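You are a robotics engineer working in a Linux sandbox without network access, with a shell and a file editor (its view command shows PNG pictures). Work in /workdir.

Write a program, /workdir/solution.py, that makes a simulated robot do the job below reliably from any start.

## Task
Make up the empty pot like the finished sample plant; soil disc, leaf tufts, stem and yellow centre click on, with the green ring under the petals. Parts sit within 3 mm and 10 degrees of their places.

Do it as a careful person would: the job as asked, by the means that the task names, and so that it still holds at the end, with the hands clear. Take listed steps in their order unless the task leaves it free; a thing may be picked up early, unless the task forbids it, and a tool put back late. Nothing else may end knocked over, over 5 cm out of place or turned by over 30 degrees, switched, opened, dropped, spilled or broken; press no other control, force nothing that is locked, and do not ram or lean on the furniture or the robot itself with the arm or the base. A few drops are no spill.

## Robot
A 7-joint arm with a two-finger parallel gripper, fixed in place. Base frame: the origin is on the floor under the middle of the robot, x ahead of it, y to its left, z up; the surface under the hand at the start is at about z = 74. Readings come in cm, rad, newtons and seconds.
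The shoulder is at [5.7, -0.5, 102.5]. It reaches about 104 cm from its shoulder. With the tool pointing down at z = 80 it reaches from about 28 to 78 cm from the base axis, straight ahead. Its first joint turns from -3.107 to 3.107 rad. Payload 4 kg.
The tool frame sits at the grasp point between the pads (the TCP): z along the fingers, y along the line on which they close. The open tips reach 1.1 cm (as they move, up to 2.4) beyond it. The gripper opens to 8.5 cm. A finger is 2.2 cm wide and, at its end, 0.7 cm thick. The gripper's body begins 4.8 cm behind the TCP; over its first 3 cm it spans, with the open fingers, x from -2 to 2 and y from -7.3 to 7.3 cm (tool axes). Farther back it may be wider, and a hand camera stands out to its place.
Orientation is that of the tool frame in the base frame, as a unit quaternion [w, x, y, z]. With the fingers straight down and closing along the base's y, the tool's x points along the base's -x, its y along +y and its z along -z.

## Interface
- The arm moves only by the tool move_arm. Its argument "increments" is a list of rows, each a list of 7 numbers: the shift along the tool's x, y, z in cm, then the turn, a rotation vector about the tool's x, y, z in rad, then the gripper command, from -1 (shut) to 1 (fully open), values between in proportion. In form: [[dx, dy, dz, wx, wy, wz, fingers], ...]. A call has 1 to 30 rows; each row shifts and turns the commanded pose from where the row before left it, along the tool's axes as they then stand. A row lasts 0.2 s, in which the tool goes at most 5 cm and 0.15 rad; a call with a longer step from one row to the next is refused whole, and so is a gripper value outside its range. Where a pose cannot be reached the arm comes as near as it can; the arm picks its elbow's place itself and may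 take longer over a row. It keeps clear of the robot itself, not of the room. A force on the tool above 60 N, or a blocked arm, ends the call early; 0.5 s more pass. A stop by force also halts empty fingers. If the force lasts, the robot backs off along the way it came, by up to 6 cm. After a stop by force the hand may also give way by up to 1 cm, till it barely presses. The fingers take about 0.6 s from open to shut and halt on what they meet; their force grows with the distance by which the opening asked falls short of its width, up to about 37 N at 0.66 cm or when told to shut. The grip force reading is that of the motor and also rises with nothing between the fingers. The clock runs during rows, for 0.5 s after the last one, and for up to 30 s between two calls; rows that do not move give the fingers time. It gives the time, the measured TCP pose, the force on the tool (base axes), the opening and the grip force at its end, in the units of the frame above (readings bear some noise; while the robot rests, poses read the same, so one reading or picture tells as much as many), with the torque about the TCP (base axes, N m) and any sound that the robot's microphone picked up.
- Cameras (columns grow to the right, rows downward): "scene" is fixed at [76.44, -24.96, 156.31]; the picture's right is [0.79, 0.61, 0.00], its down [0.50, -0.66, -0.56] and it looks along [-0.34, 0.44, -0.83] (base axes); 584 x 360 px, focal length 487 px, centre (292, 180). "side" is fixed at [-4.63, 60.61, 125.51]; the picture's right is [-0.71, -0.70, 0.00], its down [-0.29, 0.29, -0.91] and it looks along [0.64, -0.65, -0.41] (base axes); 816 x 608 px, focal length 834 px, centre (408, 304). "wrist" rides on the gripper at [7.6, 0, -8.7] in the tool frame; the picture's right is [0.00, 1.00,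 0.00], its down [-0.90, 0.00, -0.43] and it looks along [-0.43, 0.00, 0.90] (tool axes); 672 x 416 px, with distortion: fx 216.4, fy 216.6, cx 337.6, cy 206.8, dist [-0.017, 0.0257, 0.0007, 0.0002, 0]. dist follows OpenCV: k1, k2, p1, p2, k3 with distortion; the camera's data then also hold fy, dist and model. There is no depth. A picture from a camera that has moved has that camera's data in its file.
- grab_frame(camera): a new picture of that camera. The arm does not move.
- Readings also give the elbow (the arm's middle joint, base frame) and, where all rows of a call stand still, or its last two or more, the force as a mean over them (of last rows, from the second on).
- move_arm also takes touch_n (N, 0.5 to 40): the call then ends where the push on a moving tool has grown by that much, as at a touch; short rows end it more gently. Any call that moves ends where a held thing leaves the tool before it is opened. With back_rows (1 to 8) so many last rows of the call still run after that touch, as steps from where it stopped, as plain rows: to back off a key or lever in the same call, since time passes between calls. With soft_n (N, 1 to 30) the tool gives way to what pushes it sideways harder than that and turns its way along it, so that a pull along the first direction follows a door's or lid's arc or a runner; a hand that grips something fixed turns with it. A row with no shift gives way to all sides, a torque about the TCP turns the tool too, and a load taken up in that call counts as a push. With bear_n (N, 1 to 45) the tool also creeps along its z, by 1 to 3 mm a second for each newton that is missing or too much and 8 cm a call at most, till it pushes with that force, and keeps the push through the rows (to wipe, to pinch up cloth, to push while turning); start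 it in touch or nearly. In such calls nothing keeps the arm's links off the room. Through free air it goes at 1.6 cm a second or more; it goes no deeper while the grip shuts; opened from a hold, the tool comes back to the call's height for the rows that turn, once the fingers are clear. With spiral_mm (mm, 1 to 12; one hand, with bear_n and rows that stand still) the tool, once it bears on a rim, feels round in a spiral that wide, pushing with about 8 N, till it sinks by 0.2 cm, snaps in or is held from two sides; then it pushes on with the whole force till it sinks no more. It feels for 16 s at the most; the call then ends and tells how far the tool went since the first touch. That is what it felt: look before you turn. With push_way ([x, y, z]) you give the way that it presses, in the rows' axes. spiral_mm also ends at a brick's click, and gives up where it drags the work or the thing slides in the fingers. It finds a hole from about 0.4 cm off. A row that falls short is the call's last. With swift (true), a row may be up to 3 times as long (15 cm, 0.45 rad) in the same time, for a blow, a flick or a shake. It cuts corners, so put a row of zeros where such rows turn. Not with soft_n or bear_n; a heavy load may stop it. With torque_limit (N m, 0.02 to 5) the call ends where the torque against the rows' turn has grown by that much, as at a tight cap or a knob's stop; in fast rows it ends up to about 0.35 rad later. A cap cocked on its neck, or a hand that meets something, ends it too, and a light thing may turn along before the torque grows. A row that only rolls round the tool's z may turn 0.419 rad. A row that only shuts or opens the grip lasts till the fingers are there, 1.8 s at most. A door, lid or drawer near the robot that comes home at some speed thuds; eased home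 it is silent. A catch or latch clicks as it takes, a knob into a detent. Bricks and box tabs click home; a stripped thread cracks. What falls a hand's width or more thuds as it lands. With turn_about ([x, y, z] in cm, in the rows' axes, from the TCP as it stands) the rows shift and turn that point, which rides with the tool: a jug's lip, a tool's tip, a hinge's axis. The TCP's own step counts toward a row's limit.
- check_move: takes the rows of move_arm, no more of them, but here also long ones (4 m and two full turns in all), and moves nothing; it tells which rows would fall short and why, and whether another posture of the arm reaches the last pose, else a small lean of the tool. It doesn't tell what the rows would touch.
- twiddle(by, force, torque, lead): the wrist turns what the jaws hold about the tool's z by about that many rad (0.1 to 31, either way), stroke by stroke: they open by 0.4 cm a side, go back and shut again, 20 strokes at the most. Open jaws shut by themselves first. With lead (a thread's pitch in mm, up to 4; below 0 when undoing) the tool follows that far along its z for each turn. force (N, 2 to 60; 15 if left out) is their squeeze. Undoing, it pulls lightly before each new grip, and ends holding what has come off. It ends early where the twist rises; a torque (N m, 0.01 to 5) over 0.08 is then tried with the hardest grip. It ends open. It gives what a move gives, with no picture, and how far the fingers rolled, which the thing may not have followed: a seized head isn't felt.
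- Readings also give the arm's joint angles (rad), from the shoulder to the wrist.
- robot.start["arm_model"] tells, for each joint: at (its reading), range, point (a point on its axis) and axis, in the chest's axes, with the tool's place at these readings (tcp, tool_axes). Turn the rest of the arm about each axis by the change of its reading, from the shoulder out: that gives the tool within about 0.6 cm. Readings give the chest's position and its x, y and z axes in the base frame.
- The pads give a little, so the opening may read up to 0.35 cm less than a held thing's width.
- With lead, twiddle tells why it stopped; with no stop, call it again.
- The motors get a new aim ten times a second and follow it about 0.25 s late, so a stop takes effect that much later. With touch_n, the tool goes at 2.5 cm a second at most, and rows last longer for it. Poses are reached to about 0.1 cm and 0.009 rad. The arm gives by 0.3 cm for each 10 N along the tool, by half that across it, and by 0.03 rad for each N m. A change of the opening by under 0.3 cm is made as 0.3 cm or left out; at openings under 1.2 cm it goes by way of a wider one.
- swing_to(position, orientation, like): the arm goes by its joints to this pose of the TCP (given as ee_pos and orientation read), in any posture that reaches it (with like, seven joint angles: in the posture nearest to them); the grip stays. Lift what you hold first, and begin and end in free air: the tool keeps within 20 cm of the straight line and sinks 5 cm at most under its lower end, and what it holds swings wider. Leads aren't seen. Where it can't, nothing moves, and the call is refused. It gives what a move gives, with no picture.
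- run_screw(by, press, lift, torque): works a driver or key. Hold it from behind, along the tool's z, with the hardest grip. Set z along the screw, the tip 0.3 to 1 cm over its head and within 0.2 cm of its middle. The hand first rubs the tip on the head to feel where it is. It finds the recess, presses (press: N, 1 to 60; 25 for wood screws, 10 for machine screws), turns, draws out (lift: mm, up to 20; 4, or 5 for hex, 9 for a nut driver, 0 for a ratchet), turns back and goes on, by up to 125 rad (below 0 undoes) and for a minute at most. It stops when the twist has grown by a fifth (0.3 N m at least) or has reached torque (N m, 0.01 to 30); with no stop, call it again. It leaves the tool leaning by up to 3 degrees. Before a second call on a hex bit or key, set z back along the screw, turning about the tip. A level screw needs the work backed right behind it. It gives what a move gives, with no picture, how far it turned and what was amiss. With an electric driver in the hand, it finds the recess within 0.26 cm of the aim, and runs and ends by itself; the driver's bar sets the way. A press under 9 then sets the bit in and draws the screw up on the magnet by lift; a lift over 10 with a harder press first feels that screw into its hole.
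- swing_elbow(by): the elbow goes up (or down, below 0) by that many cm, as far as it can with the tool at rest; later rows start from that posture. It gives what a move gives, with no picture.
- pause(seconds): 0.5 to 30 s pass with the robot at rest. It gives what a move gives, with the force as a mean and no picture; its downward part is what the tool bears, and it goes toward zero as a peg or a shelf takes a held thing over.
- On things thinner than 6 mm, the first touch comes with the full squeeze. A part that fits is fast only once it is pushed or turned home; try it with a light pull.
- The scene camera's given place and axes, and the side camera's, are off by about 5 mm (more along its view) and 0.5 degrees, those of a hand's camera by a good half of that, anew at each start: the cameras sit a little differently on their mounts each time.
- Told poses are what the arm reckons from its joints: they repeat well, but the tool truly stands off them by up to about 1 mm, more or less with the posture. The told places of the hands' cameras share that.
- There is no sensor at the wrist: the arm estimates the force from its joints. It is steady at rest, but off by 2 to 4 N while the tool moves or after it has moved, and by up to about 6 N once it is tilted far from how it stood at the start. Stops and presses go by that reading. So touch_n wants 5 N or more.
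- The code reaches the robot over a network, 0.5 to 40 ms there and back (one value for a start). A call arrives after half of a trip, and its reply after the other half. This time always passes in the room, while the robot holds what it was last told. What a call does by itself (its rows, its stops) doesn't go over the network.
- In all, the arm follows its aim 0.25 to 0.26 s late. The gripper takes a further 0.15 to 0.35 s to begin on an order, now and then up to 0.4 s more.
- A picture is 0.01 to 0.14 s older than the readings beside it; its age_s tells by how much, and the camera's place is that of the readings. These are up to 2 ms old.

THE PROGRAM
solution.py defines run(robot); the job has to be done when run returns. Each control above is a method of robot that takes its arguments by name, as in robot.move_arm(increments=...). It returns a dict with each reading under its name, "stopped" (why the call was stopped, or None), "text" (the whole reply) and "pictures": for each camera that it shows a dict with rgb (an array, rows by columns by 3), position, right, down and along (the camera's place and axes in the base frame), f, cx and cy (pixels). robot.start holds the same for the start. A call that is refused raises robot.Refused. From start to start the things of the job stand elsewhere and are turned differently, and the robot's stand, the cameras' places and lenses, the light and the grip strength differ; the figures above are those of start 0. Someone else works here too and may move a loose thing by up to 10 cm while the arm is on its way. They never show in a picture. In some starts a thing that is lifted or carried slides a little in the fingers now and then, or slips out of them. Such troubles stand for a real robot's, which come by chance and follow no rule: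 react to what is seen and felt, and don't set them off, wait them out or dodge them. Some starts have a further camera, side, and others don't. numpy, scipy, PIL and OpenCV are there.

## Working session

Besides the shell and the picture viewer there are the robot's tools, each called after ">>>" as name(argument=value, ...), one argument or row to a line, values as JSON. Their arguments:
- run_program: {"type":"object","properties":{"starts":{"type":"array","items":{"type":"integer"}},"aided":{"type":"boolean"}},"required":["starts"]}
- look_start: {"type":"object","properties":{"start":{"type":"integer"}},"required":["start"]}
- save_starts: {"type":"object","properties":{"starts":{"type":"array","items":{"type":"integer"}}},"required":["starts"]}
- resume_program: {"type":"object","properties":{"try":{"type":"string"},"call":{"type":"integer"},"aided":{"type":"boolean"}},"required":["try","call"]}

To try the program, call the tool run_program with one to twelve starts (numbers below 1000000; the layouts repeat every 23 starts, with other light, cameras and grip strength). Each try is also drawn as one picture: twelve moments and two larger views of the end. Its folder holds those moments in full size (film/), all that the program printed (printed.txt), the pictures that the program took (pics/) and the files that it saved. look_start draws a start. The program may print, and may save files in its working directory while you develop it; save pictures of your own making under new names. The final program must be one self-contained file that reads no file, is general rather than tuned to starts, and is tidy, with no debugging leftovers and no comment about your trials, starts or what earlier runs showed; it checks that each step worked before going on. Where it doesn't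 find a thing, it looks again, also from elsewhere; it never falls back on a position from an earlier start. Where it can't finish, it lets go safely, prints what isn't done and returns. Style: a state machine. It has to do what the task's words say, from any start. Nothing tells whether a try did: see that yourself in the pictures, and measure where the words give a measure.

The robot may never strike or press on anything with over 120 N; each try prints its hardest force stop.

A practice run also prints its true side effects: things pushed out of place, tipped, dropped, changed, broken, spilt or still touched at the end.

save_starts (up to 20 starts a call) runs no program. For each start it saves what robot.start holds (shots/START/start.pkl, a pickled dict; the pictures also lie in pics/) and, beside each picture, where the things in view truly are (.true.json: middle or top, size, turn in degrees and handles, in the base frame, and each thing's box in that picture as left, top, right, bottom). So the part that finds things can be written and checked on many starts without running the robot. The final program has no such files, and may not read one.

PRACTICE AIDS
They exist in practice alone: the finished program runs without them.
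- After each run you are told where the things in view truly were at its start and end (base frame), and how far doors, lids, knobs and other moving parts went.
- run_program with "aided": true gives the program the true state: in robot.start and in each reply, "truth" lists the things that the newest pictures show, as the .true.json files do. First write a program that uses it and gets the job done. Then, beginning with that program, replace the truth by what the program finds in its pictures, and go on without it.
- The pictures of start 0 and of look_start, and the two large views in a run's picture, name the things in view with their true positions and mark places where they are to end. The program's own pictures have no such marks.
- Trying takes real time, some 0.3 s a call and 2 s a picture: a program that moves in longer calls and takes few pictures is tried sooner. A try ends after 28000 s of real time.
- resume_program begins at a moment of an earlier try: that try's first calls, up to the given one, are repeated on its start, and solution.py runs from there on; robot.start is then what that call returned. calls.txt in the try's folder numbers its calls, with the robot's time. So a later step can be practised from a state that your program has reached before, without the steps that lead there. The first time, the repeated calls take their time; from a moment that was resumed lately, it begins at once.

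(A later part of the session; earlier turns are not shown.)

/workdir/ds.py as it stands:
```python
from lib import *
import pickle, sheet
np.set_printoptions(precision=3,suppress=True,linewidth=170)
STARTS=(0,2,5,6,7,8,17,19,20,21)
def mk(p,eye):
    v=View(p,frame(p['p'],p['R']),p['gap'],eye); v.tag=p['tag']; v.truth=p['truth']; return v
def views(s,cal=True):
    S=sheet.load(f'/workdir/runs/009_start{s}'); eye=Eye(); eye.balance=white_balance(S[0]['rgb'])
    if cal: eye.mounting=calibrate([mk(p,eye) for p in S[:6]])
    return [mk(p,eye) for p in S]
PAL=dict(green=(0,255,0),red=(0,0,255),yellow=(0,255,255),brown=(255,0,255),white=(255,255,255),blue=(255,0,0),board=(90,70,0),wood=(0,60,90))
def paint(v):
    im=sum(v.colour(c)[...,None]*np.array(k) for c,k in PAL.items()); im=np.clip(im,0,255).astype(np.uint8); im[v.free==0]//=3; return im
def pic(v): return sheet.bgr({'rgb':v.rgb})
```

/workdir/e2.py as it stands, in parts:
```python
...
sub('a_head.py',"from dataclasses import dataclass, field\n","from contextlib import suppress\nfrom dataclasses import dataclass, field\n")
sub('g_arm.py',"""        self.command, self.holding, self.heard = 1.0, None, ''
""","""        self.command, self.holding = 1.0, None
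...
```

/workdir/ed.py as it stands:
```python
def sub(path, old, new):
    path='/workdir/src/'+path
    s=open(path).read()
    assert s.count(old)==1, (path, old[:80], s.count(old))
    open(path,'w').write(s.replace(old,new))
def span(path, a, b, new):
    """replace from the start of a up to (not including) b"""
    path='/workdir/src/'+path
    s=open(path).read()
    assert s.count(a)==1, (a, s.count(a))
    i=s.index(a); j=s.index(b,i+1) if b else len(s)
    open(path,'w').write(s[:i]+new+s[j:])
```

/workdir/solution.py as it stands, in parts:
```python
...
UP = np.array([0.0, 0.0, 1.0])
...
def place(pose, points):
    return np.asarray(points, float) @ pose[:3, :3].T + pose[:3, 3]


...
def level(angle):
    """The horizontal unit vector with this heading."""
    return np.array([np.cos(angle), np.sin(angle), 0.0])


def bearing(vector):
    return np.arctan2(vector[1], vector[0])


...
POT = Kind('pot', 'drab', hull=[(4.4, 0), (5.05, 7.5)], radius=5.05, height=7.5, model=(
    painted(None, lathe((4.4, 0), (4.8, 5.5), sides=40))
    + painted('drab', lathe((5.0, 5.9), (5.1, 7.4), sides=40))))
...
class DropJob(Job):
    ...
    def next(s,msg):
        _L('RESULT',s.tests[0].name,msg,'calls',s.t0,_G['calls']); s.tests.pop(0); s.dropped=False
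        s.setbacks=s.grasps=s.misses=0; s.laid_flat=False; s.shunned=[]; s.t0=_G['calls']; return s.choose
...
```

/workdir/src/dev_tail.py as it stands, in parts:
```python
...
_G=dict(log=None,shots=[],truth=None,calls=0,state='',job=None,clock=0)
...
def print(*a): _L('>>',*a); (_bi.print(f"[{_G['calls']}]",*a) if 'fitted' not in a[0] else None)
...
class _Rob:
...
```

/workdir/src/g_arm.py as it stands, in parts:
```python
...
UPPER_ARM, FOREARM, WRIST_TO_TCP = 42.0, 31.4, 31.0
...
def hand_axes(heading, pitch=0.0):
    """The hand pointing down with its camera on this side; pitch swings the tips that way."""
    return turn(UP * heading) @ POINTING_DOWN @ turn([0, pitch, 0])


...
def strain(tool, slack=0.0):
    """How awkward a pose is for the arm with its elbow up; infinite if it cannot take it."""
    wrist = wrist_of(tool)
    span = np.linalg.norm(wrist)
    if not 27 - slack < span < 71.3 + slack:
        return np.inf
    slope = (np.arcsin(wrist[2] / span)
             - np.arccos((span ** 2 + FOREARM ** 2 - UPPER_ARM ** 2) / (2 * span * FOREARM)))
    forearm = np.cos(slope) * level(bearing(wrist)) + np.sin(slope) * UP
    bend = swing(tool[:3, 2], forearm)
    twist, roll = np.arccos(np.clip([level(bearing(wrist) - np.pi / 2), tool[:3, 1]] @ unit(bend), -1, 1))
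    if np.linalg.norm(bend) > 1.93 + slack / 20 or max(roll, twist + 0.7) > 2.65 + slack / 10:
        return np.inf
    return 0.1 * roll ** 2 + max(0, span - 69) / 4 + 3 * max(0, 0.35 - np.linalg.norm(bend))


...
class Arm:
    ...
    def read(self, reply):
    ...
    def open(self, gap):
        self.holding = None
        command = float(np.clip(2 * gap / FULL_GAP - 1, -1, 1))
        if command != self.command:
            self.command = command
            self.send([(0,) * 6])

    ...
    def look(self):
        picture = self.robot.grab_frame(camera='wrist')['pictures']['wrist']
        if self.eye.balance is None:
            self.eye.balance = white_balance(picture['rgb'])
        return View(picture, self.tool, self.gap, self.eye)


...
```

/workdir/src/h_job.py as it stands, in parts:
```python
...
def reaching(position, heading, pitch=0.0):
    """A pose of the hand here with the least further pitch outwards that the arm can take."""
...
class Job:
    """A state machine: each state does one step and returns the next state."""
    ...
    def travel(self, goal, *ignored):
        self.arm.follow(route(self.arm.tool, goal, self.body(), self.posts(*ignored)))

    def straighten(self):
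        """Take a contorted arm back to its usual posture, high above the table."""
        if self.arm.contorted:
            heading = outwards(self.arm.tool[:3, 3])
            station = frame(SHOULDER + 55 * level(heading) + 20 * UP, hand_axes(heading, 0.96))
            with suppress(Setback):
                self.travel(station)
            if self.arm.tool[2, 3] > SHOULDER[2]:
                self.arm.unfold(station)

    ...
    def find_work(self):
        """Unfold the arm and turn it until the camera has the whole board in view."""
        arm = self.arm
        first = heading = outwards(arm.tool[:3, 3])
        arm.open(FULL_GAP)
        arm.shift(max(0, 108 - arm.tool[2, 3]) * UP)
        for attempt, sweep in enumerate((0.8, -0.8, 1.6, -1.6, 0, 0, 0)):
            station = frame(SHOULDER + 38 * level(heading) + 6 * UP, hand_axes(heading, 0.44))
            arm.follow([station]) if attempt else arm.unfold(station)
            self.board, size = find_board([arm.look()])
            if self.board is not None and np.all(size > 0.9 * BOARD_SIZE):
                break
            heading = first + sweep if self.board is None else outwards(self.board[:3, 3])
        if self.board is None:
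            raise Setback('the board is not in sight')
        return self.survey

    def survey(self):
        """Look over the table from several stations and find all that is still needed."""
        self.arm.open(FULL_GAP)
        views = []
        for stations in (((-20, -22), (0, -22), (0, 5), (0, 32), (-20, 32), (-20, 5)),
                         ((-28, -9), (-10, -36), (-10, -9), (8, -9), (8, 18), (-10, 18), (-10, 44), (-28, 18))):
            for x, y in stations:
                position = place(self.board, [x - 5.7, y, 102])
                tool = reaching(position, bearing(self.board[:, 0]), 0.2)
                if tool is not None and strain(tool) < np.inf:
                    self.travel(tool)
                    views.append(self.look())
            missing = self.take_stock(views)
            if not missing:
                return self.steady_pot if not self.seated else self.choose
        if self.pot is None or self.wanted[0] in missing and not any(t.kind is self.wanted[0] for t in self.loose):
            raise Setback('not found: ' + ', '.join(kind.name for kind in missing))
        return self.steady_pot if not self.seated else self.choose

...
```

```bash
cd /workdir && sed -n 340,665p src/h_job.py
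```

```text
        for cost, tool in sorted(options, key=lambda option: option[0]):
            if cost > best[0]:
                break
            points = place(tool, body)
            room = clearance(points, posts)
            height = points[:, 2] - self.plan.ground(points)
            behind = height[body[:, 2] < -3].min()
            cost += 3 * max(0, 1.3 - room) + 8 * max(0, (SKIM if tilted > 1 else 0.15) - height.min()) + max(0, 2.5 - behind)
            cost += 20 * max(0, 0.25 - room)
            if room > -0.3 and behind > 1.2 and height.min() > -0.25 and cost < best[0]:
                best = (cost, shifted(tool, max(0, SKIM - height.min()) * UP))
        return best[1]

    def grasp(self):
        """Come down on the part after a last look, close on it and lift it."""
        arm, part, kind = self.arm, self.part, self.part.kind
        tool = self.plan_grasp()
        if tool is None:
            self.shunned = []
            raise Setback(f'no free way to take the {kind.name}')
        back = part.pose[:3, 2] if lean(part.pose) < 1 else UP
        grip = seen_from(part.pose, tool)
        arm.open(kind.opening)
        top = max(post[3] for post in part.posts())
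        standoff = top + 0.6 - (tool[2, 3] - finger_tip(kind.opening)) if lean(part.pose) < 1 else 3.5
        self.travel(shifted(tool, max(standoff, 2.2) * back), part)
        last = self.look()
        others = self.surroundings(part)
        lengthwise = 0 if lean(part.pose) > 1 and kind.height > 5 else 0.3
        pose, score = fit(kind.model, part.pose, [last], (lengthwise, 0.3, 0), others=others,
                          axes=turn(UP * bearing(part.pose[:, 2])), blurs=(3, 1.5, 1))
        if score < 0.5 or apart(pose[:3, 3], part.pose[:3, 3]) > 0.6:
            arm.shift(3 * UP)
            return self.inspect
        part.pose = pose
        tool = pose @ grip
        arm.follow([shifted(tool, back * (back @ (arm.tool[:3, 3] - tool[:3, 3])))])
        arm.feel(tool[:3, 3] - arm.tool[:3, 3], 7, 0.4)
        if np.linalg.norm(arm.tool[:3, 3] - tool[:3, 3]) < 0.3:
            held = seen_from(arm.tool, part.pose)
            arm.shut()
            if abs(arm.gap - kind.width) < 0.45:
                held[1, 3] -= place(held, kind.hold * UP)[1]
                self.held, arm.holding, self.aims = held, arm.gap, 0
                arm.feel(1.5 * UP, 25, 0.5)
                arm.shift(2.5 * UP)
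                crooked = kind is not DISC and lean(part.pose) > (0.1 if self.laid_flat else 0.035)
                awkward = self.foot_hidden() or (abs(held[0, 2]) > 0.45 and not self.laid_flat)
                return self.lay_flat if crooked or awkward else self.aim
        print(f'missed the {kind.name}')
        self.shunned.append(tilt_and_heading(tool)[1])
        arm.open(kind.opening)
        arm.shift((standoff + 2) * back)
        return self.inspect

    def foot_hidden(self):
        """Whether a tall part is held at such a pitch that the camera looks along it."""
        return self.part.kind.height > 5 and self.held[0, 2] > 0.15

    def measure_hold(self, view):
        """Correct the held part's pose in the hand; one view cannot tell how low a small one hangs."""
        kind, others = self.part.kind, self.surroundings()
        view.load = None
        pose = view.tool @ self.held
        ahead = unit(np.cross(view.tool[:3, 1], pose[:3, 2]))
        axes = np.array([ahead, np.cross(pose[:3, 2], ahead), pose[:3, 2]]).T
        pivot = kind.hold * UP
        if kind.height > 5:
            pose, score = fit(kind.mark, pose, [view], (0, 0, 0), (0.1, 0.1, 0), 0, others, pivot, axes)
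        elif kind is CENTRE:
            pose, score = fit(kind.model, pose, [view], (0.3, 0, 0), others=others, axes=axes)
        else:
            pose, score = fit(kind.model, pose, [view], (0.3, 0.3, 0.4 * (kind is DISC)), 0, 0.1, others, pivot, axes)
            if kind is PETALS:
                tilted, score = fit(kind.model, pose, [view], (0.3, 0.3, 0), (0.1, 0.1, 0), 0.1, others, pivot, axes)
                pose = tilted if lean(seen_from(pose, tilted)) > 0.1 else pose
            hole_is_dark = unit(view.camera[:3, 3] - pose[:3, 3]) @ pose[:3, 2] < 0.87
            if kind.mark and hole_is_dark:
                holed, sharpness = fit(kind.mark, pose, [view], (0.2, 0.2, 0), axes=axes, blurs=(2, 1))
                pose = holed if sharpness > 0.5 else pose
        if score > 0.45:
            self.held = seen_from(view.tool, pose)

    def lay_flat(self):
        """Put the held part down on a bare piece of the table, as upright as can be."""
        arm, part, kind = self.arm, self.part, self.part.kind
        if kind.height > 5 and not self.foot_hidden():
            self.measure_hold(self.look())
        body, posts = self.body(), self.posts()
        spare = cv2.distanceTransform(self.bare, cv2.DIST_L2, 5) * self.plan.cell
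        spots = self.plan.points(spare > 5.5)[::97]
        spots = [spot for spot in spots if 42 < np.hypot(*spot[:2]) < 62
                 and clearance(lathe((3.5, 0), (0, 0)) + spot + TABLE_Z * UP, posts) >= 3]
        righting = swing(self.held[:3, 2], -UP)
        shares = np.linspace(1, 0, 2 + int(np.linalg.norm(righting) / 0.08))
        best = (np.inf, None)
        for spot in sorted(spots, key=lambda spot: apart(spot, part.middle) - 0.5 * apart(spot, self.pot.middle))[:12]:
            for heading in outwards(spot) + np.arange(-5, 6) * 0.45:
                for share in shares:
                    tool = frame(axes=hand_axes(heading) @ turn(share * righting))
                    tool[:3, 3] = spot - place(tool @ self.held, kind.height / 2 * UP) * [1, 1, 0]
                    tool[2, 3] += TABLE_Z - place(tool, body)[:, 2].min()
                    cost = strain(tool) + strain(shifted(tool, 10 * UP)) + 6 * lean(tool @ self.held)
                    cost += 0.03 * apart(spot, part.middle)
                    if cost < best[0]:
                        points = place(tool, body)
                        if (np.min((points[:, 2] - self.plan.ground(points))[body[:, 2] < -3]) > 1.3
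                                and clearance(points, posts) > 1.5):
                            best = (cost, tool)
        if best[1] is None:
            raise Setback('no room to put the part down')
        self.travel(shifted(best[1], 2.5 * UP))
        arm.feel(-2.8 * UP, 5)
        arm.shift(0.15 * UP)
        pose = arm.tool @ self.held
        if lean(pose) < 1:
            pose = frame(place(pose, kind.height / 2 * UP) * [1, 1, 0] + TABLE_Z * UP, turn(UP * bearing(pose[:, 0])))
        part.pose, self.held, self.laid_flat, self.shunned = pose, None, True, []
        arm.open(kind.opening)
        arm.shift(UP * (3 + kind.height - kind.hold))
        return self.inspect

    # ------------------------------------------------ states: fitting a part

    def plan_fitting(self):
        """Choose the part's place and the side from which the hand brings it there."""
        kind, options = self.part.kind, []
        taken = [thing.pose[:3, 3] for thing in self.seated if thing.kind is TUFT]
        offsets = [peg for peg in PEGS if all(apart(peg, other) > 1 for other in taken)] if kind is TUFT else [0 * UP]
        for offset in offsets:
            for spin in np.arange(120) * np.pi / 60:
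                pose = frame(offset + kind.seat * UP, turn(UP * spin))
                tool = self.pot.pose @ pose @ np.linalg.inv(self.held)
                side = bearing(np.cross(UP, seen_from(self.pot.pose, tool)[:3, 1]))
                cost = strain(tool) + strain(shifted(tool, 8 * UP), 0.5)
                if kind is DISC:
                    cost += 5 * abs(np.sin(2 * (bearing((self.pot.pose @ pose)[:, 0]) - outwards(self.pot.middle))))
                elif kind is TUFT:
                    cost += 10 * abs(wrap(side - bearing(offset)))
                elif kind is STEM:
                    cost += 3 * abs(np.sin(2 * side))
                options.append((cost, pose))
        cost, self.place = min(options, key=lambda option: option[0])
        return cost < np.inf

    def tool_over_seat(self, height, offset=(0, 0, 0)):
        return shifted(self.seat @ frame(height * UP) @ np.linalg.inv(self.held), offset)

    def aim(self):
        """Carry the part to the pot and measure its place and its pose in the hand."""
        arm, kind = self.arm, self.part.kind
        self.aims += 1
        if self.aims > 3 or not self.plan_fitting():
            return self.lay_flat
        self.seat = self.pot.pose @ self.place
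        ahead = unit(np.cross(UP, self.tool_over_seat(0)[:3, 1]))
        left = np.cross(UP, ahead)
        offsets = {DISC: [7 * UP - 7 * ahead], TUFT: [4 * UP]}.get(
            kind, [(6.5 if kind is STEM else 2) * UP + 6 * side * left for side in (1, -1)])
        views = []
        for offset in offsets:
            tool = within_reach(self.tool_over_seat(kind.entry, offset))
            arm.follow([tool]) if views else self.travel(tool)
            views.append(self.look())
        if not (self.track_plant(views) and self.measure_seat(views)):
            self.find_plant(self.look_round(self.pot.point(kind.seat + kind.height), outwards(self.pot.middle), (1, 0, -1)))
            return self.aim
        self.measure_hold(views[-1])
        return self.insert

    def measure_seat(self, views):
        """Sharpen the place on the peg or the pin that takes the part; tells whether that was seen."""
        kind = self.part.kind
        tufts = [thing for thing in self.plant() if thing.kind is TUFT]
        self.seat = self.pot.pose @ self.place
        if kind is TUFT:
            pose, score = fit(PEG_MODEL, self.seat, views, (0.2, 0.2, 0), others=tufts, blurs=(2, 1))
            if score > 0.35:
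                self.seat = pose
            return score > 0.15
        if kind.seat > STEM.seat:
            stem, below = self.plant()[ASSEMBLY.index(STEM) + 1], self.plant()[-1]
            start = frame(stem.pose[:3, 3], below.pose[:3, :3])
            model = STEM.model[1:]
            if below.kind is not STEM:
                model = STEM.model[1:3] + model_at(below.kind.model, seen_from(start, below.pose))
                model += painted('green', lathe((0.27, below.kind.seat - STEM.seat + 0.9), (0.27, 12.48)))
            pose, score = fit(model, start, views, (0.4, 0.4, 0), 0, 0.3 * bool(below.kind.period), tufts,
                              blurs=(3, 1.5, 1))
            if score > 0.5:
                self.seat = shifted(self.seat, pose[:3, 3] - start[:3, 3])
        return True

    def offset_from_seat(self, tool=None):
        return ((self.arm.tool if tool is None else tool) @ self.held - self.seat)[:3, 3]

    def short_of_entry(self):
        """How far the held part is above the height at which it first meets what takes it."""
        return self.offset_from_seat()[2] - self.part.kind.entry

    def lower(self, offset):
        """Bring the part exactly over this spot of its place and lower it until it touches."""
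        arm, kind = self.arm, self.part.kind
        if self.short_of_entry() < 0.4:
            arm.shift((0.8 - self.short_of_entry()) * UP)
        goal = self.tool_over_seat(kind.entry + 0.7, offset)
        arm.follow([goal])
        for _ in range(2):
            error = self.offset_from_seat(goal) - self.offset_from_seat()
            if np.max(np.abs(error) / [0.055, 0.055, 0.3]) > 1:
                arm.shift(error)
        arm.tare()
        arm.feel(-(kind.entry + 1.4) * UP)

    def hang_lower(self, drop):
        """Take the part to be this much lower in the hand, at the same spot in the picture."""
        sight = self.held[:3, 3] - CAMERA_AT
        self.held = shifted(self.held, sight * drop / max(-sight @ self.held[:3, 2], 5))

    def rub_in(self):
        """Get the disc into the pot; if it lands on the rim, it feels round."""
        self.lower(0 * UP)
        if self.short_of_entry() > -0.6:
            self.arm.bear(8, spiral_mm=5)
        return self.short_of_entry() < -0.6

    def tap_in(self):
        """Get the part onto its peg or pin by light taps, since rubbing would rock it or the plant."""
        misses, entry = [], self.part.kind.entry
        for _ in range(MAX_TAPS):
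            self.lower(likeliest_offset([self.offset_from_seat(tool) for tool in misses]))
            if self.short_of_entry() < -max(0.3, entry / 4):
                return True
            if not misses and self.part.kind is not CENTRE or self.short_of_entry() > 0.35:
                self.hang_lower(np.clip(self.short_of_entry() - 0.05, -entry / 6, 1))
            misses.append(self.arm.tool)
        return False

    def insert(self):
        """Lower the part until it has found its way in, and see that it goes home."""
        arm, kind = self.arm, self.part.kind
        arm.follow([self.tool_over_seat(kind.entry + max(self.short_of_entry(), 1))])
        arm.snapped = False
        entered = (self.rub_in() if kind is DISC else self.tap_in()) and self.offset_from_seat()[2] > -0.55
        if entered and kind.clicks:
            grip, arm.holding = arm.holding, None
            arm.press_home(arm.tool[2, 3] - self.offset_from_seat()[2] - 0.6)
            if arm.snapped or arm.tug():
                return self.release
            arm.holding = grip
        elif entered:
            if self.offset_from_seat()[2] > 0.35:
                arm.bear(7)
                arm.ease()
            if self.short_of_entry() < -0.7:
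                return self.release
        arm.ease()
        arm.shift((1.5 - self.short_of_entry()) * UP)
        print(f'the {kind.name} did not go in')
        return self.lay_flat if entered else self.aim

    def release(self):
        """Let go of the fitted part, draw back and see that it stays."""
        arm, part, kind = self.arm, self.part, self.part.kind
        up = self.seat[:3, 2]
        pose = seen_from(self.pot.pose, arm.tool @ self.held)
        self.held = None
        arm.open(kind.width + 0.9)
        arm.shift(up * (kind.height - kind.hold + kind.depth + 2.5))
        self.loose.remove(part)
        self.seated.append(Thing(kind, frame(self.place[:3, 3], turn(UP * bearing(pose[:, 0])))))
        if kind is DISC:
            self.pot.pose = self.pot.pose @ frame(axes=self.seated[0].pose[:3, :3])
            self.seated[0].pose = frame(self.place[:3, 3])
        view = self.look()
        self.track_plant([view])
        pose = self.plant()[-1].pose
        others = [thing for thing in self.plant()[1:-1] if thing.kind is TUFT]
        if kind is not DISC and fit(kind.model, pose, [view], (0.2, 0.2, 0), 0, 0.2 * bool(kind.period), others)[1] < 0.4:
            self.seated.pop()
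            raise Setback(f'the {kind.name} did not stay in its place')
        print(f'{kind.name} fitted')
        self.part, self.shunned, self.grasps, self.laid_flat = None, [], 0, False
        return self.choose

    # ------------------------------------------------ states: ending and recovering

    def recover(self):
        """Get clear of everything, put down what is still held and start again from what can be seen."""
        arm = self.arm
        arm.holding = None
        arm.shift(np.clip(104 - arm.tool[2, 3], 0, 5) * UP)
        self.straighten()
        if self.held is not None:
            arm.shut()
            if arm.gap > 0.6:
                arm.holding = arm.gap
                return self.lay_flat
        self.held = None
        return self.survey if self.board is not None else self.find_work

    def park(self):
        heading = outwards(self.arm.tool[:3, 3])
        self.travel(frame(SHOULDER + 32 * level(heading) + 6 * UP, hand_axes(heading, 0.3)))

    def finish(self):
        self.park()
        print('not done: a part has popped loose again' if self.arm.popped else 'the plant is made up')

    def give_up(self):
        """Say what is left undone, put down what is held and get out of the way."""
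        arm = self.arm
        print('not done: ' + ', '.join(kind.name for kind in self.wanted))
        with suppress(Setback, self.robot.Refused):
            if self.held is not None:
                self.lay_flat()
        if self.held is not None:
            self.held = arm.holding = None
            arm.feel((TABLE_Z + 3 - arm.tool[2, 3]) * UP, 5, 0.5)
            arm.open(self.part.kind.opening)
            arm.shift(10 * UP)
        self.park()


def run(robot):
    Job(robot).run()
```

```bash
cd /workdir && cat src/dev_tail.py src/drop_tail.py rv.py build.py dr.py summ2.py ed.py; nproc; free -g
```

```text
import pickle as _pk, time as _tm, traceback as _tb, builtins as _bi
np.set_printoptions(precision=2,suppress=True,linewidth=200)
_NM={'empty flower pot':POT,'soil disc':DISC,'leaf tuft':TUFT,'flower stem':STEM,'sepal ring':SEPALS,'petal ring':PETALS,'flower centre':CENTRE}
_G=dict(log=None,shots=[],truth=None,calls=0,state='',job=None,clock=0)
def _L(*a): _G['log'].write(' '.join(str(x) for x in a)+'\n'); _G['log'].flush()
def print(*a): _L('>>',*a); (_bi.print(f"[{_G['calls']}]",*a) if 'fitted' not in a[0] else None)
_STD=('clock','ee_pos','orientation','force','torque','finger_gap','gripper_force','joint angles','elbow','joints allow','chest')
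class _Rob:
    def __init__(s,r): s.r=r; s.start=r.start; s.Refused=r.Refused
    def __getattr__(s,n):
        def f(**kw):
            d=getattr(s.r,n)(**kw); _G['calls']+=1
            if d.get('truth'): _G['truth']=d['truth']
            if n=='grab_frame':
                p=dict(d['pictures']['wrist']); a=_G['job'].arm; p['rgb']=cv2.imencode('.png',p['rgb'])[1]
                j=_G['job']; p.update(p=a.tool[:3,3].copy(),R=a.tool[:3,:3].copy(),gap=a.gap,truth=d.get('truth'),tag=_G['state'],cam='wrist',held=j.held,call=_G['calls'],kind=j.part.kind.name if j.part else None)
                _G['shots'].append(p); _L(f"   #{_G['calls']} pic {len(_G['shots'])-1}")
            else:
                _G['clock']=d['clock']; x=' ; '.join(l for l in d['text'].split('\n') if not l.startswith(_STD))
                o={k:v for k,v in kw.items() if k not in('increments','push_way','position','orientation','like')}
                j=_G['job']; h=''
                if _G['state']=='insert' and j.held is not None:
                    w,a,b,c=d['orientation']; T=frame(d['ee_pos'],Rotation.from_quat([a,b,c,w]).as_matrix()); h='rel '+str(turn(-UP*bearing(T[:,0]))@((T@j.held)[:3,3]-j.seat[:3,3]))
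                _L(f"   #{_G['calls']} {len(kw.get('increments',[]))}r {o or ''} {d['ee_pos']} F{d['force']} g{d['finger_gap']} q={np.round(d['joint angles'][2:],1).tolist()} {h} {x[:260]}")
            return d
        return f
def _cmp(th):
    c=[t for t in _G['truth'] or [] if _NM.get(t['name']) is th.kind]
    s=f"{th.kind.name} {th.middle} lean {np.degrees(lean(th.pose)):.0f} h{np.degrees(bearing(th.pose[:,2])):.0f}"
    if c: t=min(c,key=lambda t:apart(t['centre'],th.middle)); s+=f" err {th.middle-t['centre']} tilt {t['tilt']}"
    return s
def _wrap(name):
    f=getattr(Job,name)
    def g(s,*a,**k):
        _G['state']=name; t=_tm.process_time(); _L(f"== {name} {s.part.kind.name if s.part else ''} t={_G['clock']} call={_G['calls']}")
        r=f(s,*a,**k)
        if name=='survey': [_L('   ',_cmp(t)) for t in [s.pot]+s.loose]
        if name=='steady_pot': _L('   ',_cmp(s.pot))
        if name=='inspect': _L('   ',_cmp(s.part))
        if name in('grasp','aim') and s.held is not None: _L('    held',s.held[:3,3],s.held[:3,2],_cmp(s.in_hand()[0]))
        if name=='aim' and s.seat is not None: _L('    seat',s.seat[:3,3],'vs pot',s.seat[:3,3]-(s.pot.pose@s.place)[:3,3],_cmp(s.pot))
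        if _tm.process_time()-t>3: _L(f'    cpu {_tm.process_time()-t:.1f}')
        return r
    g.__name__=name; setattr(Job,name,g)
for _n in _STATES if '_STATES' in globals() else 'find_work survey steady_pot choose inspect grasp lay_flat aim insert release recover finish give_up'.split(): _wrap(_n)
_fit0=fit
def fit(model,pose,views,*a,**k):
    r=_fit0(model,pose,views,*a,**k)
    if _G['state'] in('grasp','aim','release','insert','finish'): _L(f"      fit n={len(model)} v={len(views)} score {r[1]:.2f} moved {r[0][:3,3]-pose[:3,3]} rot {np.degrees(turn_vector(r[0][:3,:3]@pose[:3,:3].T))}")
    return r
def run(robot):
    _G['log']=open('log.txt','w'); j=_G['job']=Job(_Rob(robot))
    try: j.run()
    except Exception: _bi.print(_tb.format_exc()[-1500:]); _L(_tb.format_exc())
    _bi.print('clock',_G['clock'],'calls',_G['calls'],'cpu',round(_tm.process_time()))
    _pk.dump(dict(shots=_G['shots'],mounting=j.arm.eye.mounting,balance=j.arm.eye.balance),open('dev.pkl','wb'))
exec(open('/workdir/src/dev_tail.py').read().replace("j=_G['job']=Job(","j=_G['job']=DropJob("))
_NAMES={v:k for k,v in _NM.items()}
class DropJob(Job):
    """dev only: drops parts on purpose and sees whether they are got back upright"""
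    def __init__(s,r):
        super().__init__(r)
        s.rng=np.random.default_rng(int(abs(r.start['ee_pos'][0]*1000+r.start['ee_pos'][1]*77+r.start['pictures']['wrist']['rgb'].sum()%1000)))
        s.tests=[SEPALS,CENTRE,PETALS,STEM,TUFT,PETALS,SEPALS,CENTRE]; s.dropped=False; s.steadied=False; s.t0=0; s.misses=0
    def steady_pot(s): return s.choose
    def choose(s):
        if not s.tests: return s.finish
        c=[t for t in s.loose if t.kind is s.tests[0]]
        if not c:
            s.misses+=1
            if s.misses>1: return s.next('FAIL not found')
            return s.survey
        s.part=max(c,key=lambda t:lean(t.pose)-0.001*apart(t.middle,s.pot.middle)); return s.inspect
    def next(s,msg):
        _L('RESULT',s.tests[0].name,msg,'calls',s.t0,_G['calls']); s.tests.pop(0); s.dropped=False
        s.setbacks=s.grasps=s.misses=0; s.laid_flat=False; s.shunned=[]; s.t0=_G['calls']; return s.choose
    def give_up(s):
        if s.held is not None: s.lay_flat()
        return s.next('FAIL gave up')
    def grasp(s):
        r=super().grasp()
        if r==s.aim or s.held is not None or s.plan_grasp() is not None: return r
    def recover(s):
        if s.setbacks>3 and s.arm.holding is None and s.arm.gap>2: s.held=None; s.next('FAIL setbacks')
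        return super().recover()
    def aim(s):
        arm,k=s.arm,s.part.kind
        if not s.dropped:
            s.dropped=True; _G['state']='drop'; _L('== drop',k.name)
            for _ in range(300):
                p=place(s.board,[s.rng.uniform(-20,2),s.rng.uniform(-15,35),0]); p[2]=BOARD_Z+s.rng.uniform(9,17)+(k.hold if k.height>5 else 0)
                pitch=s.rng.uniform(0.9,1.4) if k is PETALS else s.rng.uniform(0,1.2)
                tool=frame(p,hand_axes(s.rng.uniform(-3,3),pitch))
                if strain(tool)<np.inf and 42<np.hypot(*p[:2])<68 and apart(p,s.pot.middle)>11 and clearance(place(tool,s.body()),s.posts())>2.5 and all(apart(p,t.middle)>7 for t in s.loose if t is not s.part): break
            s.travel(tool); arm.open(k.width+1.5); s.held=None; s.robot.pause(seconds=2); s.t0=_G['calls']; s.grasps=0; s.laid_flat=False
            return s.recover
        s.look(); c=[t for t in _G['truth'] if t['name']==_NAMES[k]]; t=min(c,key=lambda t:np.linalg.norm(t['centre']-arm.tool[:3,3]))
        s.lay_flat()
        return s.next(('ok' if t['tilt']<15 else 'WRONG')+f" tilt {t['tilt']}")
del DropJob.grasp
"""load views of a dev run"""
import pickle, sys, numpy as np, cv2
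from lib import *
import lib
np.set_printoptions(precision=2,suppress=True,linewidth=200)
NM={'empty flower pot':POT,'soil disc':DISC,'leaf tuft':TUFT,'flower stem':STEM,'sepal ring':SEPALS,'petal ring':PETALS,'flower centre':CENTRE}
def load(run):
    import glob
    d=pickle.load(open(sorted(glob.glob(f"/workdir/runs/{run}*/dev.pkl"),key=len)[0],'rb'))
    eye=Eye(d['mounting'],d['balance']); out=[]
    for s in d['shots']:
        s=dict(s); s['rgb']=cv2.imdecode(s['rgb'],1)
        v=View(s,frame(s['p'],s['R']),s['gap'],eye); v.s=s; out.append(v)
    return out
def crop(v,pt,half=70,zoom=4,models=(),maps=None):
    c=v.project(pt); x0,y0=int(c[0]-half),int(c[1]-half)
    img=v.rgb if maps is None else np.uint8(np.dstack([v.colour(m)*255 for m in (maps*3)[:3]]))
    if maps is None: img=np.uint8(255*(img/255.)**0.7)
    M=np.float32([[zoom,0,-x0*zoom+zoom/2-.5],[0,zoom,-y0*zoom+zoom/2-.5]])
    im=cv2.warpAffine(img,M,(2*half*zoom,2*half*zoom),flags=cv2.INTER_CUBIC)
    for solids,col in models:
        for s in solids:
            p=(v.project(s)-[x0,y0])*zoom+zoom/2-.5
            cv2.polylines(im,[cv2.convexHull(np.int32(np.round(p*16)))],True,col,1,cv2.LINE_AA,4)
    return im
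def grid(ims,cols,path='/workdir/v/a.png'):
    h=max(i.shape[0] for i in ims); w=max(i.shape[1] for i in ims)
    rows=-(-len(ims)//cols); G=np.zeros((rows*h,cols*w,3),np.uint8)
    for k,i in enumerate(ims): G[k//cols*h:k//cols*h+i.shape[0],k%cols*w:k%cols*w+i.shape[1]]=i
    cv2.imwrite(path,G[...,::-1])
def sol(kind,pose): return [place(pose,s) for _,_,s in kind.model]
import sys,glob
src=''.join(open(f).read() for f in sorted(glob.glob('/workdir/src/[a-z]_*.py'))).rstrip()+'\n'
open('/workdir/lib.py','w').write(src)
if len(sys.argv)>1:
    if sys.argv[1]!='final': src+='\n\n'+open(f'/workdir/src/{sys.argv[1]}_tail.py').read()
    open('/workdir/solution.py','w').write(src)
import sys,re,glob
for d in sorted(glob.glob(f"/workdir/runs/{sys.argv[1]}*"),key=lambda d:int(d.split('start')[1])):
    print(d.split('/')[-1]); h=[]; st=''; on=False; call=0
    for l in open(d+'/log.txt'):
        m=re.match(r'   #(\d+)',l)
        if m: call=int(m[1])
        if l.startswith('=='):
            st=l.split()[1]
            if st=='drop': on=True; h=[]
        m=re.search(r'lean (\d+) h\S+ err \[(.*?)\] tilt (\d+)',l)
        if m and st=='inspect' and on:
            e=max(abs(float(x)) for x in m[2].split()); h.append(f"#{call}:{m[1]}/{m[3]}"+(f"(e{e:.1f})" if e>.3 else ''))
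        if l.startswith('>>') and on: h.append('miss' if 'missed' in l else l[3:30].strip())
        if l.startswith('RESULT'):
            print('  ',l[7:].split(' calls')[0],'|',' '.join(h)[:260]); on=False; h=[]
"""compact verdict per try: snaps, pops, taps, side force, messages"""
import sys,re,glob
for d in sorted(sum((glob.glob(f"/workdir/runs/{a}"+("" if "start" in a else "*")) for a in sys.argv[1:]),[]),key=lambda d:(d.split('_')[0],int(d.split('start')[1]))):
    st='';part='';taps={};snaps=[];msgs=[];side={};n=0;key=None;call=0;flats=0
    for l in open(d+'/log.txt'):
        m=re.match(r'   #(\d+)',l)
        if m: call=int(m[1])
        if l.startswith('=='):
            st=l.split()[1]
            if st=='lay_flat': msgs.append(f'#{call}:flat')
        elif l.startswith('>>'):
            if 'fitted' in l: n+=1
            elif 'made up' not in l: msgs.append(f'#{call}:'+l[3:].strip())
        elif st=='insert' and ' rel ' in l:
            F=[float(x) for x in re.search(r'F\[(.*?)\]',l)[1].split(',')]
            side[n]=max(side.get(n,0),(F[0]**2+F[1]**2)**.5)
            if 'touch_n' in l: taps[n]=taps.get(n,0)+1
            if 'heard' in l:
                h=l.split('heard: ')[1].strip(); snaps.append(f'{F[2]:.0f}' if h=='snap' else h.upper()+f'#{call}')
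        elif 'heard' in l: msgs.append(f'#{call}:{st}:'+l.split('heard: ')[1].strip().upper())
        elif 'Traceback' in l: msgs.append('TRACEBACK')
    print(d.split('/')[-1],'fitted',n,'taps',' '.join(str(taps.get(k,0)) for k in range(9)),'| snaps',' '.join(snaps),'| side stem %.1f centre %.1f'%(side.get(5,0),side.get(8,0)),'|','; '.join(msgs)[:700])
def sub(path, old, new):
    path='/workdir/src/'+path
    s=open(path).read()
    assert s.count(old)==1, (path, old[:80], s.count(old))
    open(path,'w').write(s.replace(old,new))
def span(path, a, b, new):
    """replace from the start of a up to (not including) b"""
    path='/workdir/src/'+path
    s=open(path).read()
    assert s.count(a)==1, (a, s.count(a))
    i=s.index(a); j=s.index(b,i+1) if b else len(s)
    open(path,'w').write(s[:i]+new+s[j:])
2
               total        used        free      shared  buff/cache   available
Mem:               3           0           3           0           0           3
Swap:              0           0           0
```

```bash
cd /workdir && grep -l "slipped" runs/*/log.txt | while read f; do echo "$f: $(grep -n -B3 'slipped' $f | grep -E '==|#' | cut -c1-120 | tail -3 | tr '\n' '|')"; done | cut -c1-420; cat xp.py; head -c 1500 runs/023_start10/calls.txt; df -h /workdir | tail -1
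```

```text
runs/019_start16/log.txt: 365-   #289 1r  [55.58, -5.31, 86.96] F[2.6, 0.7, 23.9] g3.4 q7=-2.12 q3=0.98 rel [ 0.17  0.11 -1.44] |366-   #290 4r {'bear_n': 28} [55.57, -5.3, 86.72] F[1.5, 0.1, 25.7] g3.4 q7=-2.13 q3=0.99 rel [ 0.18  0.11 -1.68] mean |367-   #291 4r {'bear_n': 30} [55.51, -5.22, 85.61] F[0.5, 0.9, 14.0] g2.72 q7=-2.14 q3=1.00 rel [ 0.04  0.12 -2.79] mea|
runs/021_start7/log.txt: 427-== lay_flat leaf tuft t=395.6 call=300|428-   #301 19r  [60.08, 35.44, 91.54] F[2.0, -1.6, -0.1] g0.0 q7=0.69 q3=0.27  stopped in row 11: the held thing left t|
runs/022_start28/log.txt: 100-   #65 1r  [64.25, 28.04, 82.23] F[-0.8, 0.3, 0.4] g3.29 q7=-0.07 q3=-0.31  mean force: [-0.74, 0.35, 0.36]|101-   #66 4r {'touch_n': 25} [64.26, 28.0, 83.69] F[-0.3, 0.4, -1.9] g2.95 q7=-0.07 q3=-0.31  |102-   #67 1r  [64.25, 28.03, 86.22] F[-0.1, 0.4, 0.2] g2.57 q7=-0.06 q3=-0.32  |
runs/022_start30/log.txt: 586-== aim petal ring t=584.2 call=409|587-   #410 21r  [63.18, -6.35, 96.62] F[0.4, -1.5, 0.4] g3.46 q7=-0.15 q3=-0.52  stopped in row 8: the held thing left |
runs/022_start32/log.txt: 381-== aim stem t=387.2 call=251|382-   #252 20r  [67.68, -1.72, 98.0] F[0.6, 0.1, 0.0] g0.0 q7=0.08 q3=0.43  stopped in row 9: the held thing left the t|
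runs/023_start1/log.txt: 563-   #378 pic 103|564-== lay_flat petal ring t=793.4 call=378|565-   #379 15r  [38.52, 23.53, 83.21] F[-0.8, -1.0, 1.2] g3.89 q=[0.3, 2.0, -0.2, 0.7, 0.2]  stopped in row 12: the hel|
import numpy as np
from scipy.spatial.transform import Rotation as Ro
class X:
    def __init__(s,robot):
        s.r=robot; s.d=robot.start; s.g=-1; s.show('start')
    @property
    def R(s):
        w,x,y,z=s.d['orientation']; return Ro.from_quat([x,y,z,w]).as_matrix()
    @property
    def F(s): return np.array(s.d['force'])
    def show(s,tag):
        d=s.d; m=[l for l in d['text'].split('\n') if l.startswith(('heard','mean','stopped','the tool'))]
        print(tag,d['ee_pos'],d['force'],'T',d['torque'],d['finger_gap'],' ; '.join(x[:60] for x in m)); s.t=d['text']
    def mv(s,v,n=1,tag='mv',still=0,**k):
        u=s.R.T@np.array(v,float)/n
        s.d=s.r.move_arm(increments=[[*map(float,u),0,0,0,s.g]]*n+[[0]*6+[s.g]]*still,**k); s.show(tag+str(np.round(v,2))+str(k or ''))
    def bear(s,f,n=5,way=(0,0,-1),**k):
        s.d=s.r.move_arm(increments=[[0]*6+[s.g]]*n,bear_n=f,push_way=[float(x) for x in s.R.T@np.array(way)],**k); s.show(f'bear{f}')
    def tr(s):
        d=s.r.grab_frame(camera='scene'); p=[t for t in d['truth'] if 'empty' in t['name']][0]['centre']
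        print([(t['name'][-4:],t['centre'][2],t['tilt']) for t in d['truth'] if abs(t['centre'][0]-p[0])<1 and abs(t['centre'][1]-p[1])<1])
    def pull(s):
        s.mv([0,0,max(0,s.F[2])*0.065]); s.mv([0,0,0.5]); s.mv([0,0,0.5]); s.tr()
1 1.3 s move_arm
2 8.3 s swing_to
3 8.4 s grab_frame
4 10.9 s move_arm
5 10.9 s grab_frame
6 15.2 s move_arm
7 15.2 s grab_frame
8 18.8 s move_arm
9 18.8 s grab_frame
10 23.0 s move_arm
11 23.0 s grab_frame
12 27.2 s move_arm
13 27.2 s grab_frame
14 30.8 s move_arm
15 30.9 s grab_frame
16 35.1 s move_arm
17 35.1 s grab_frame
18 63.9 s move_arm
19 63.9 s grab_frame
20 66.7 s move_arm
21 66.7 s grab_frame
22 69.7 s move_arm
23 71.8 s move_arm
24 71.8 s grab_frame
25 72.6 s move_arm
26 74.4 s move_arm
27 75.5 s move_arm
28 76.2 s move_arm
29 77.6 s move_arm
30 78.5 s move_arm
31 84.6 s move_arm
32 85.8 s move_arm
33 88.3 s pause
34 89.2 s move_arm
35 96.0 s move_arm
36 100.0 s swing_to
37 101.3 s move_arm
38 107.9 s move_arm
39 108.8 s move_arm
40 108.8 s grab_frame
41 112.2 s move_arm
42 112.2 s grab_frame
43 116.4 s move_arm
44 116.4 s grab_frame
45 120.6 s move_arm
46 120.7 s grab_frame
47 124.2 s move_arm
48 124.3 s grab_frame
49 128.5 s move_arm
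50 128.5 s grab_frame
51 156.4 s move_arm
52 156.4 s grab_frame
53 159.2 s move_arm
54 159.3 s grab_frame
55 163.4 s move_arm
56 165.5 s move_arm
57 165.6 s grab_frame
58 166.4 s move_arm
59 168.1 s move_arm
60 169.4 s move_arm
61 170.2 s move_arm
62 171.5 s move_arm
63 172.2 s move_arm
64 172.3 s grab_frame
65 175.4 s move_arm
66 179.2 s move_arm
67 179.9 s move_arm
68 181.0 s move_arm
69 181.9 s move_arm
70 188.7 s move_arm
71 189.4 s move_arm
72 189.4 s grab_frame
73 192.3 s move_arm
74 192.3 s grab_frame
75 194.2 s move_arm
76 1/dev/vda        252G  5.0G   77G   7% /
```

```bash
cd /workdir && cat tfind.py; ls; ls runs | tr '\n' ' '
```

```text
from ds import *
import time,sys
NM={'empty flower pot':POT,'soil disc':DISC,'leaf tuft':TUFT,'flower stem':STEM,'sepal ring':SEPALS,'petal ring':PETALS,'flower centre':CENTRE}
def match(th,T):
    c=[t for t in T if NM.get(t['name']) is th.kind]
    if not c: return f'{th.kind.name} NOTRUTH'
    t=min(c,key=lambda t:apart(t['centre'],th.middle)); d=th.middle-t['centre']
    return f"{th.kind.name.split()[-1][:4] if 'ring' not in th.kind.name else th.kind.name[:4]}[{th.score:.2f} {d[0]:.2f},{d[1]:.2f},{d[2]:.2f} {np.degrees(lean(th.pose)):.0f}/{t['tilt']}"+(f" h{np.degrees(bearing(th.pose[:,2])):.0f}" if lean(th.pose)>1 else '')+']'
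if __name__=='__main__':
  for s in STARTS:
    V=views(s); t0=time.time(); B,size=find_board(V[:6]); T=[t for v in V[:6] for t in v.truth]
    tb=[t for t in T if t['name']=='plant kit board'][0]
    plan=Plan(B,(-45,-55),(35,60),0.3); plan.mark_table(V[:6]); cl=find_clutter(plan,V[:6]); th=find([POT]+ASSEMBLY,V[:6],plan,cl)
    print(s,'board',B[:2,3]-tb['centre'][:2],size,f'{time.time()-t0:.1f}s',[(len(c.posts()),c.top) for c in cl],len(th)); print('   S',' '.join(m for m in (match(t,T) for t in th) if 1) if len(sys.argv)>1 else ' '.join(match(t,T) for t in th if min(apart(t.middle,u['centre']) for u in T if NM.get(u['name']) is t.kind)>.5))
    out=[];t0=time.time()
    for i in range(6,27,3):
        k=NM[V[i].tag]; p0=[t for t in T if t['name']==V[i].tag][0]['centre']; me=min((t for t in th if t.kind is k),key=lambda t:apart(t.middle,p0),default=None)
        r=find([k],V[i:i+2],plan,[t for t in th if t is not me]+cl,p0)
        out+=[match(t,V[i+1].truth) for t in r] or [k.name+' NONE']
    print('   C',' '.join(o for o in out if o[:4] in('soil','disc','gree','cent','peta')),len(out),f'{time.time()-t0:.1f}s')
__pycache__
ba.pkl
ba.py
base.py
brief.py
build.py
calib.pkl
calib0.py
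col.pkl
col.py
crop.py
dr.py
ds.py
e1.py
e2.py
ed.py
geo.py
lg.sh
lib.py
pad.py
pics
pr.py
pr2.py
runs
rv.py
sheet.py
shots
shp.py
sol_v1_dev.py
solution.py
src
src_022
start0
summ.py
summ2.py
t1.py
t2.py
t3.py
tfind.py
v
xp.py
003_start9 004_start3 005_start3 006_start16 007_start16 008_start3 009_start0 009_start17 009_start19 009_start2 009_start20 009_start21 009_start5 009_start6 009_start7 009_start8 010_start12 011_start12 012_start12 013_start12 014_start12 015_start12 016_start12 017_start12 018_start12 019_start12 019_start16 019_start4 020_start0 020_start1 020_start16 020_start2 020_start3 020_start4 020_start6 020_start7 021_start13 021_start18 021_start19 021_start20 021_start21 021_start22 021_start6 021_start7 021_start9 022_start28 022_start29 022_start30 022_start31 022_start32 022_start33 022_start34 022_start37 022_start38 022_start40 023_start1 023_start10 023_start12 023_start14 023_start3 023_start4 023_start5 023_start8 
```

```bash
cd /workdir && python3 - <<'EOF'
from ed import *
span('g_arm.py','    slope = (np.arcsin','    forearm = np.cos','''    rise = np.arcsin(wrist[2] / span)
    slope = rise - np.arccos((span ** 2 + FOREARM ** 2 - UPPER_ARM ** 2) / (2 * span * FOREARM))
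    if np.linalg.norm(wrist - UPPER_ARM * UP) < FOREARM + 6 - 3 * slack:
        return np.inf  # the upper arm would stand upright, where the first joint winds up
''')
sub('g_arm.py','''    rise = np.arcsin(wrist[2] / span)
    slope = rise - np.arccos((span ** 2 + FOREARM ** 2 - UPPER_ARM ** 2) / (2 * span * FOREARM))
    if np.linalg.norm(wrist - UPPER_ARM * UP) < FOREARM + 6 - 3 * slack:
        return np.inf  # the upper arm would stand upright, where the first joint winds up
''','''    if np.linalg.norm(wrist - UPPER_ARM * UP) < FOREARM + 6 - 3 * slack:
        return np.inf  # the upper arm would stand upright, where the first joint winds up
    slope = (np.arcsin(wrist[2] / span)
             - np.arccos((span ** 2 + FOREARM ** 2 - UPPER_ARM ** 2) / (2 * span * FOREARM)))
''')
sub('h_job.py','SHOULDER + 55 * level(heading) + 20 * UP','SHOULDER + 66 * level(heading) + 20 * UP')
sub('h_job.py','SHOULDER + 38 * level(heading) + 6 * UP, hand_axes(heading, 0.44)','SHOULDER + 50 * level(heading) + 6 * UP, hand_axes(heading, 0.35)')
sub('h_job.py','''                position = place(self.board, [x - 5.7, y, 102])
                tool = reaching(position, bearing(self.board[:, 0]), 0.2)
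                if tool is not None and strain(tool) < np.inf:
                    self.travel(tool)
                    views.append(self.look())
''','''                tools = (reaching(place(self.board, [x - 5.7 + out, y, 102]), bearing(self.board[:, 0]), 0.2 - out / 27)
                         for out in range(0, 16, 2))
                tool = next((tool for tool in tools if tool is not None), None)
                if tool is not None:
                    self.travel(tool)
                    views.append(self.look())
''')
sub('dev_tail.py',"np.round(d['joint angles'][2:],1)","np.round(d['joint angles'],1)")
EOF
python3 build.py dev && cat >> solution.py <<'EOF'

def run(robot):
    _G['log']=open('log.txt','w'); j=_G['job']=Job(_Rob(robot))
    j.find_work(); a=j.arm
    _bi.print('board',j.board[:2,3],'q',np.round(a.joints,1),'calls',_G['calls'])
    j.look=lambda:None; j.take_stock=lambda v:[POT]; j.pot=None
    for k in range(2):
        try: j.survey()
        except Setback as e: _bi.print(e,np.round(a.joints,1))
    d=j.robot.swing_elbow(by=10); a.read(d); _bi.print('swung',np.round(a.joints,1),d['text'][:150] if 0 else '')
EOF
```

```text
(no output)
```

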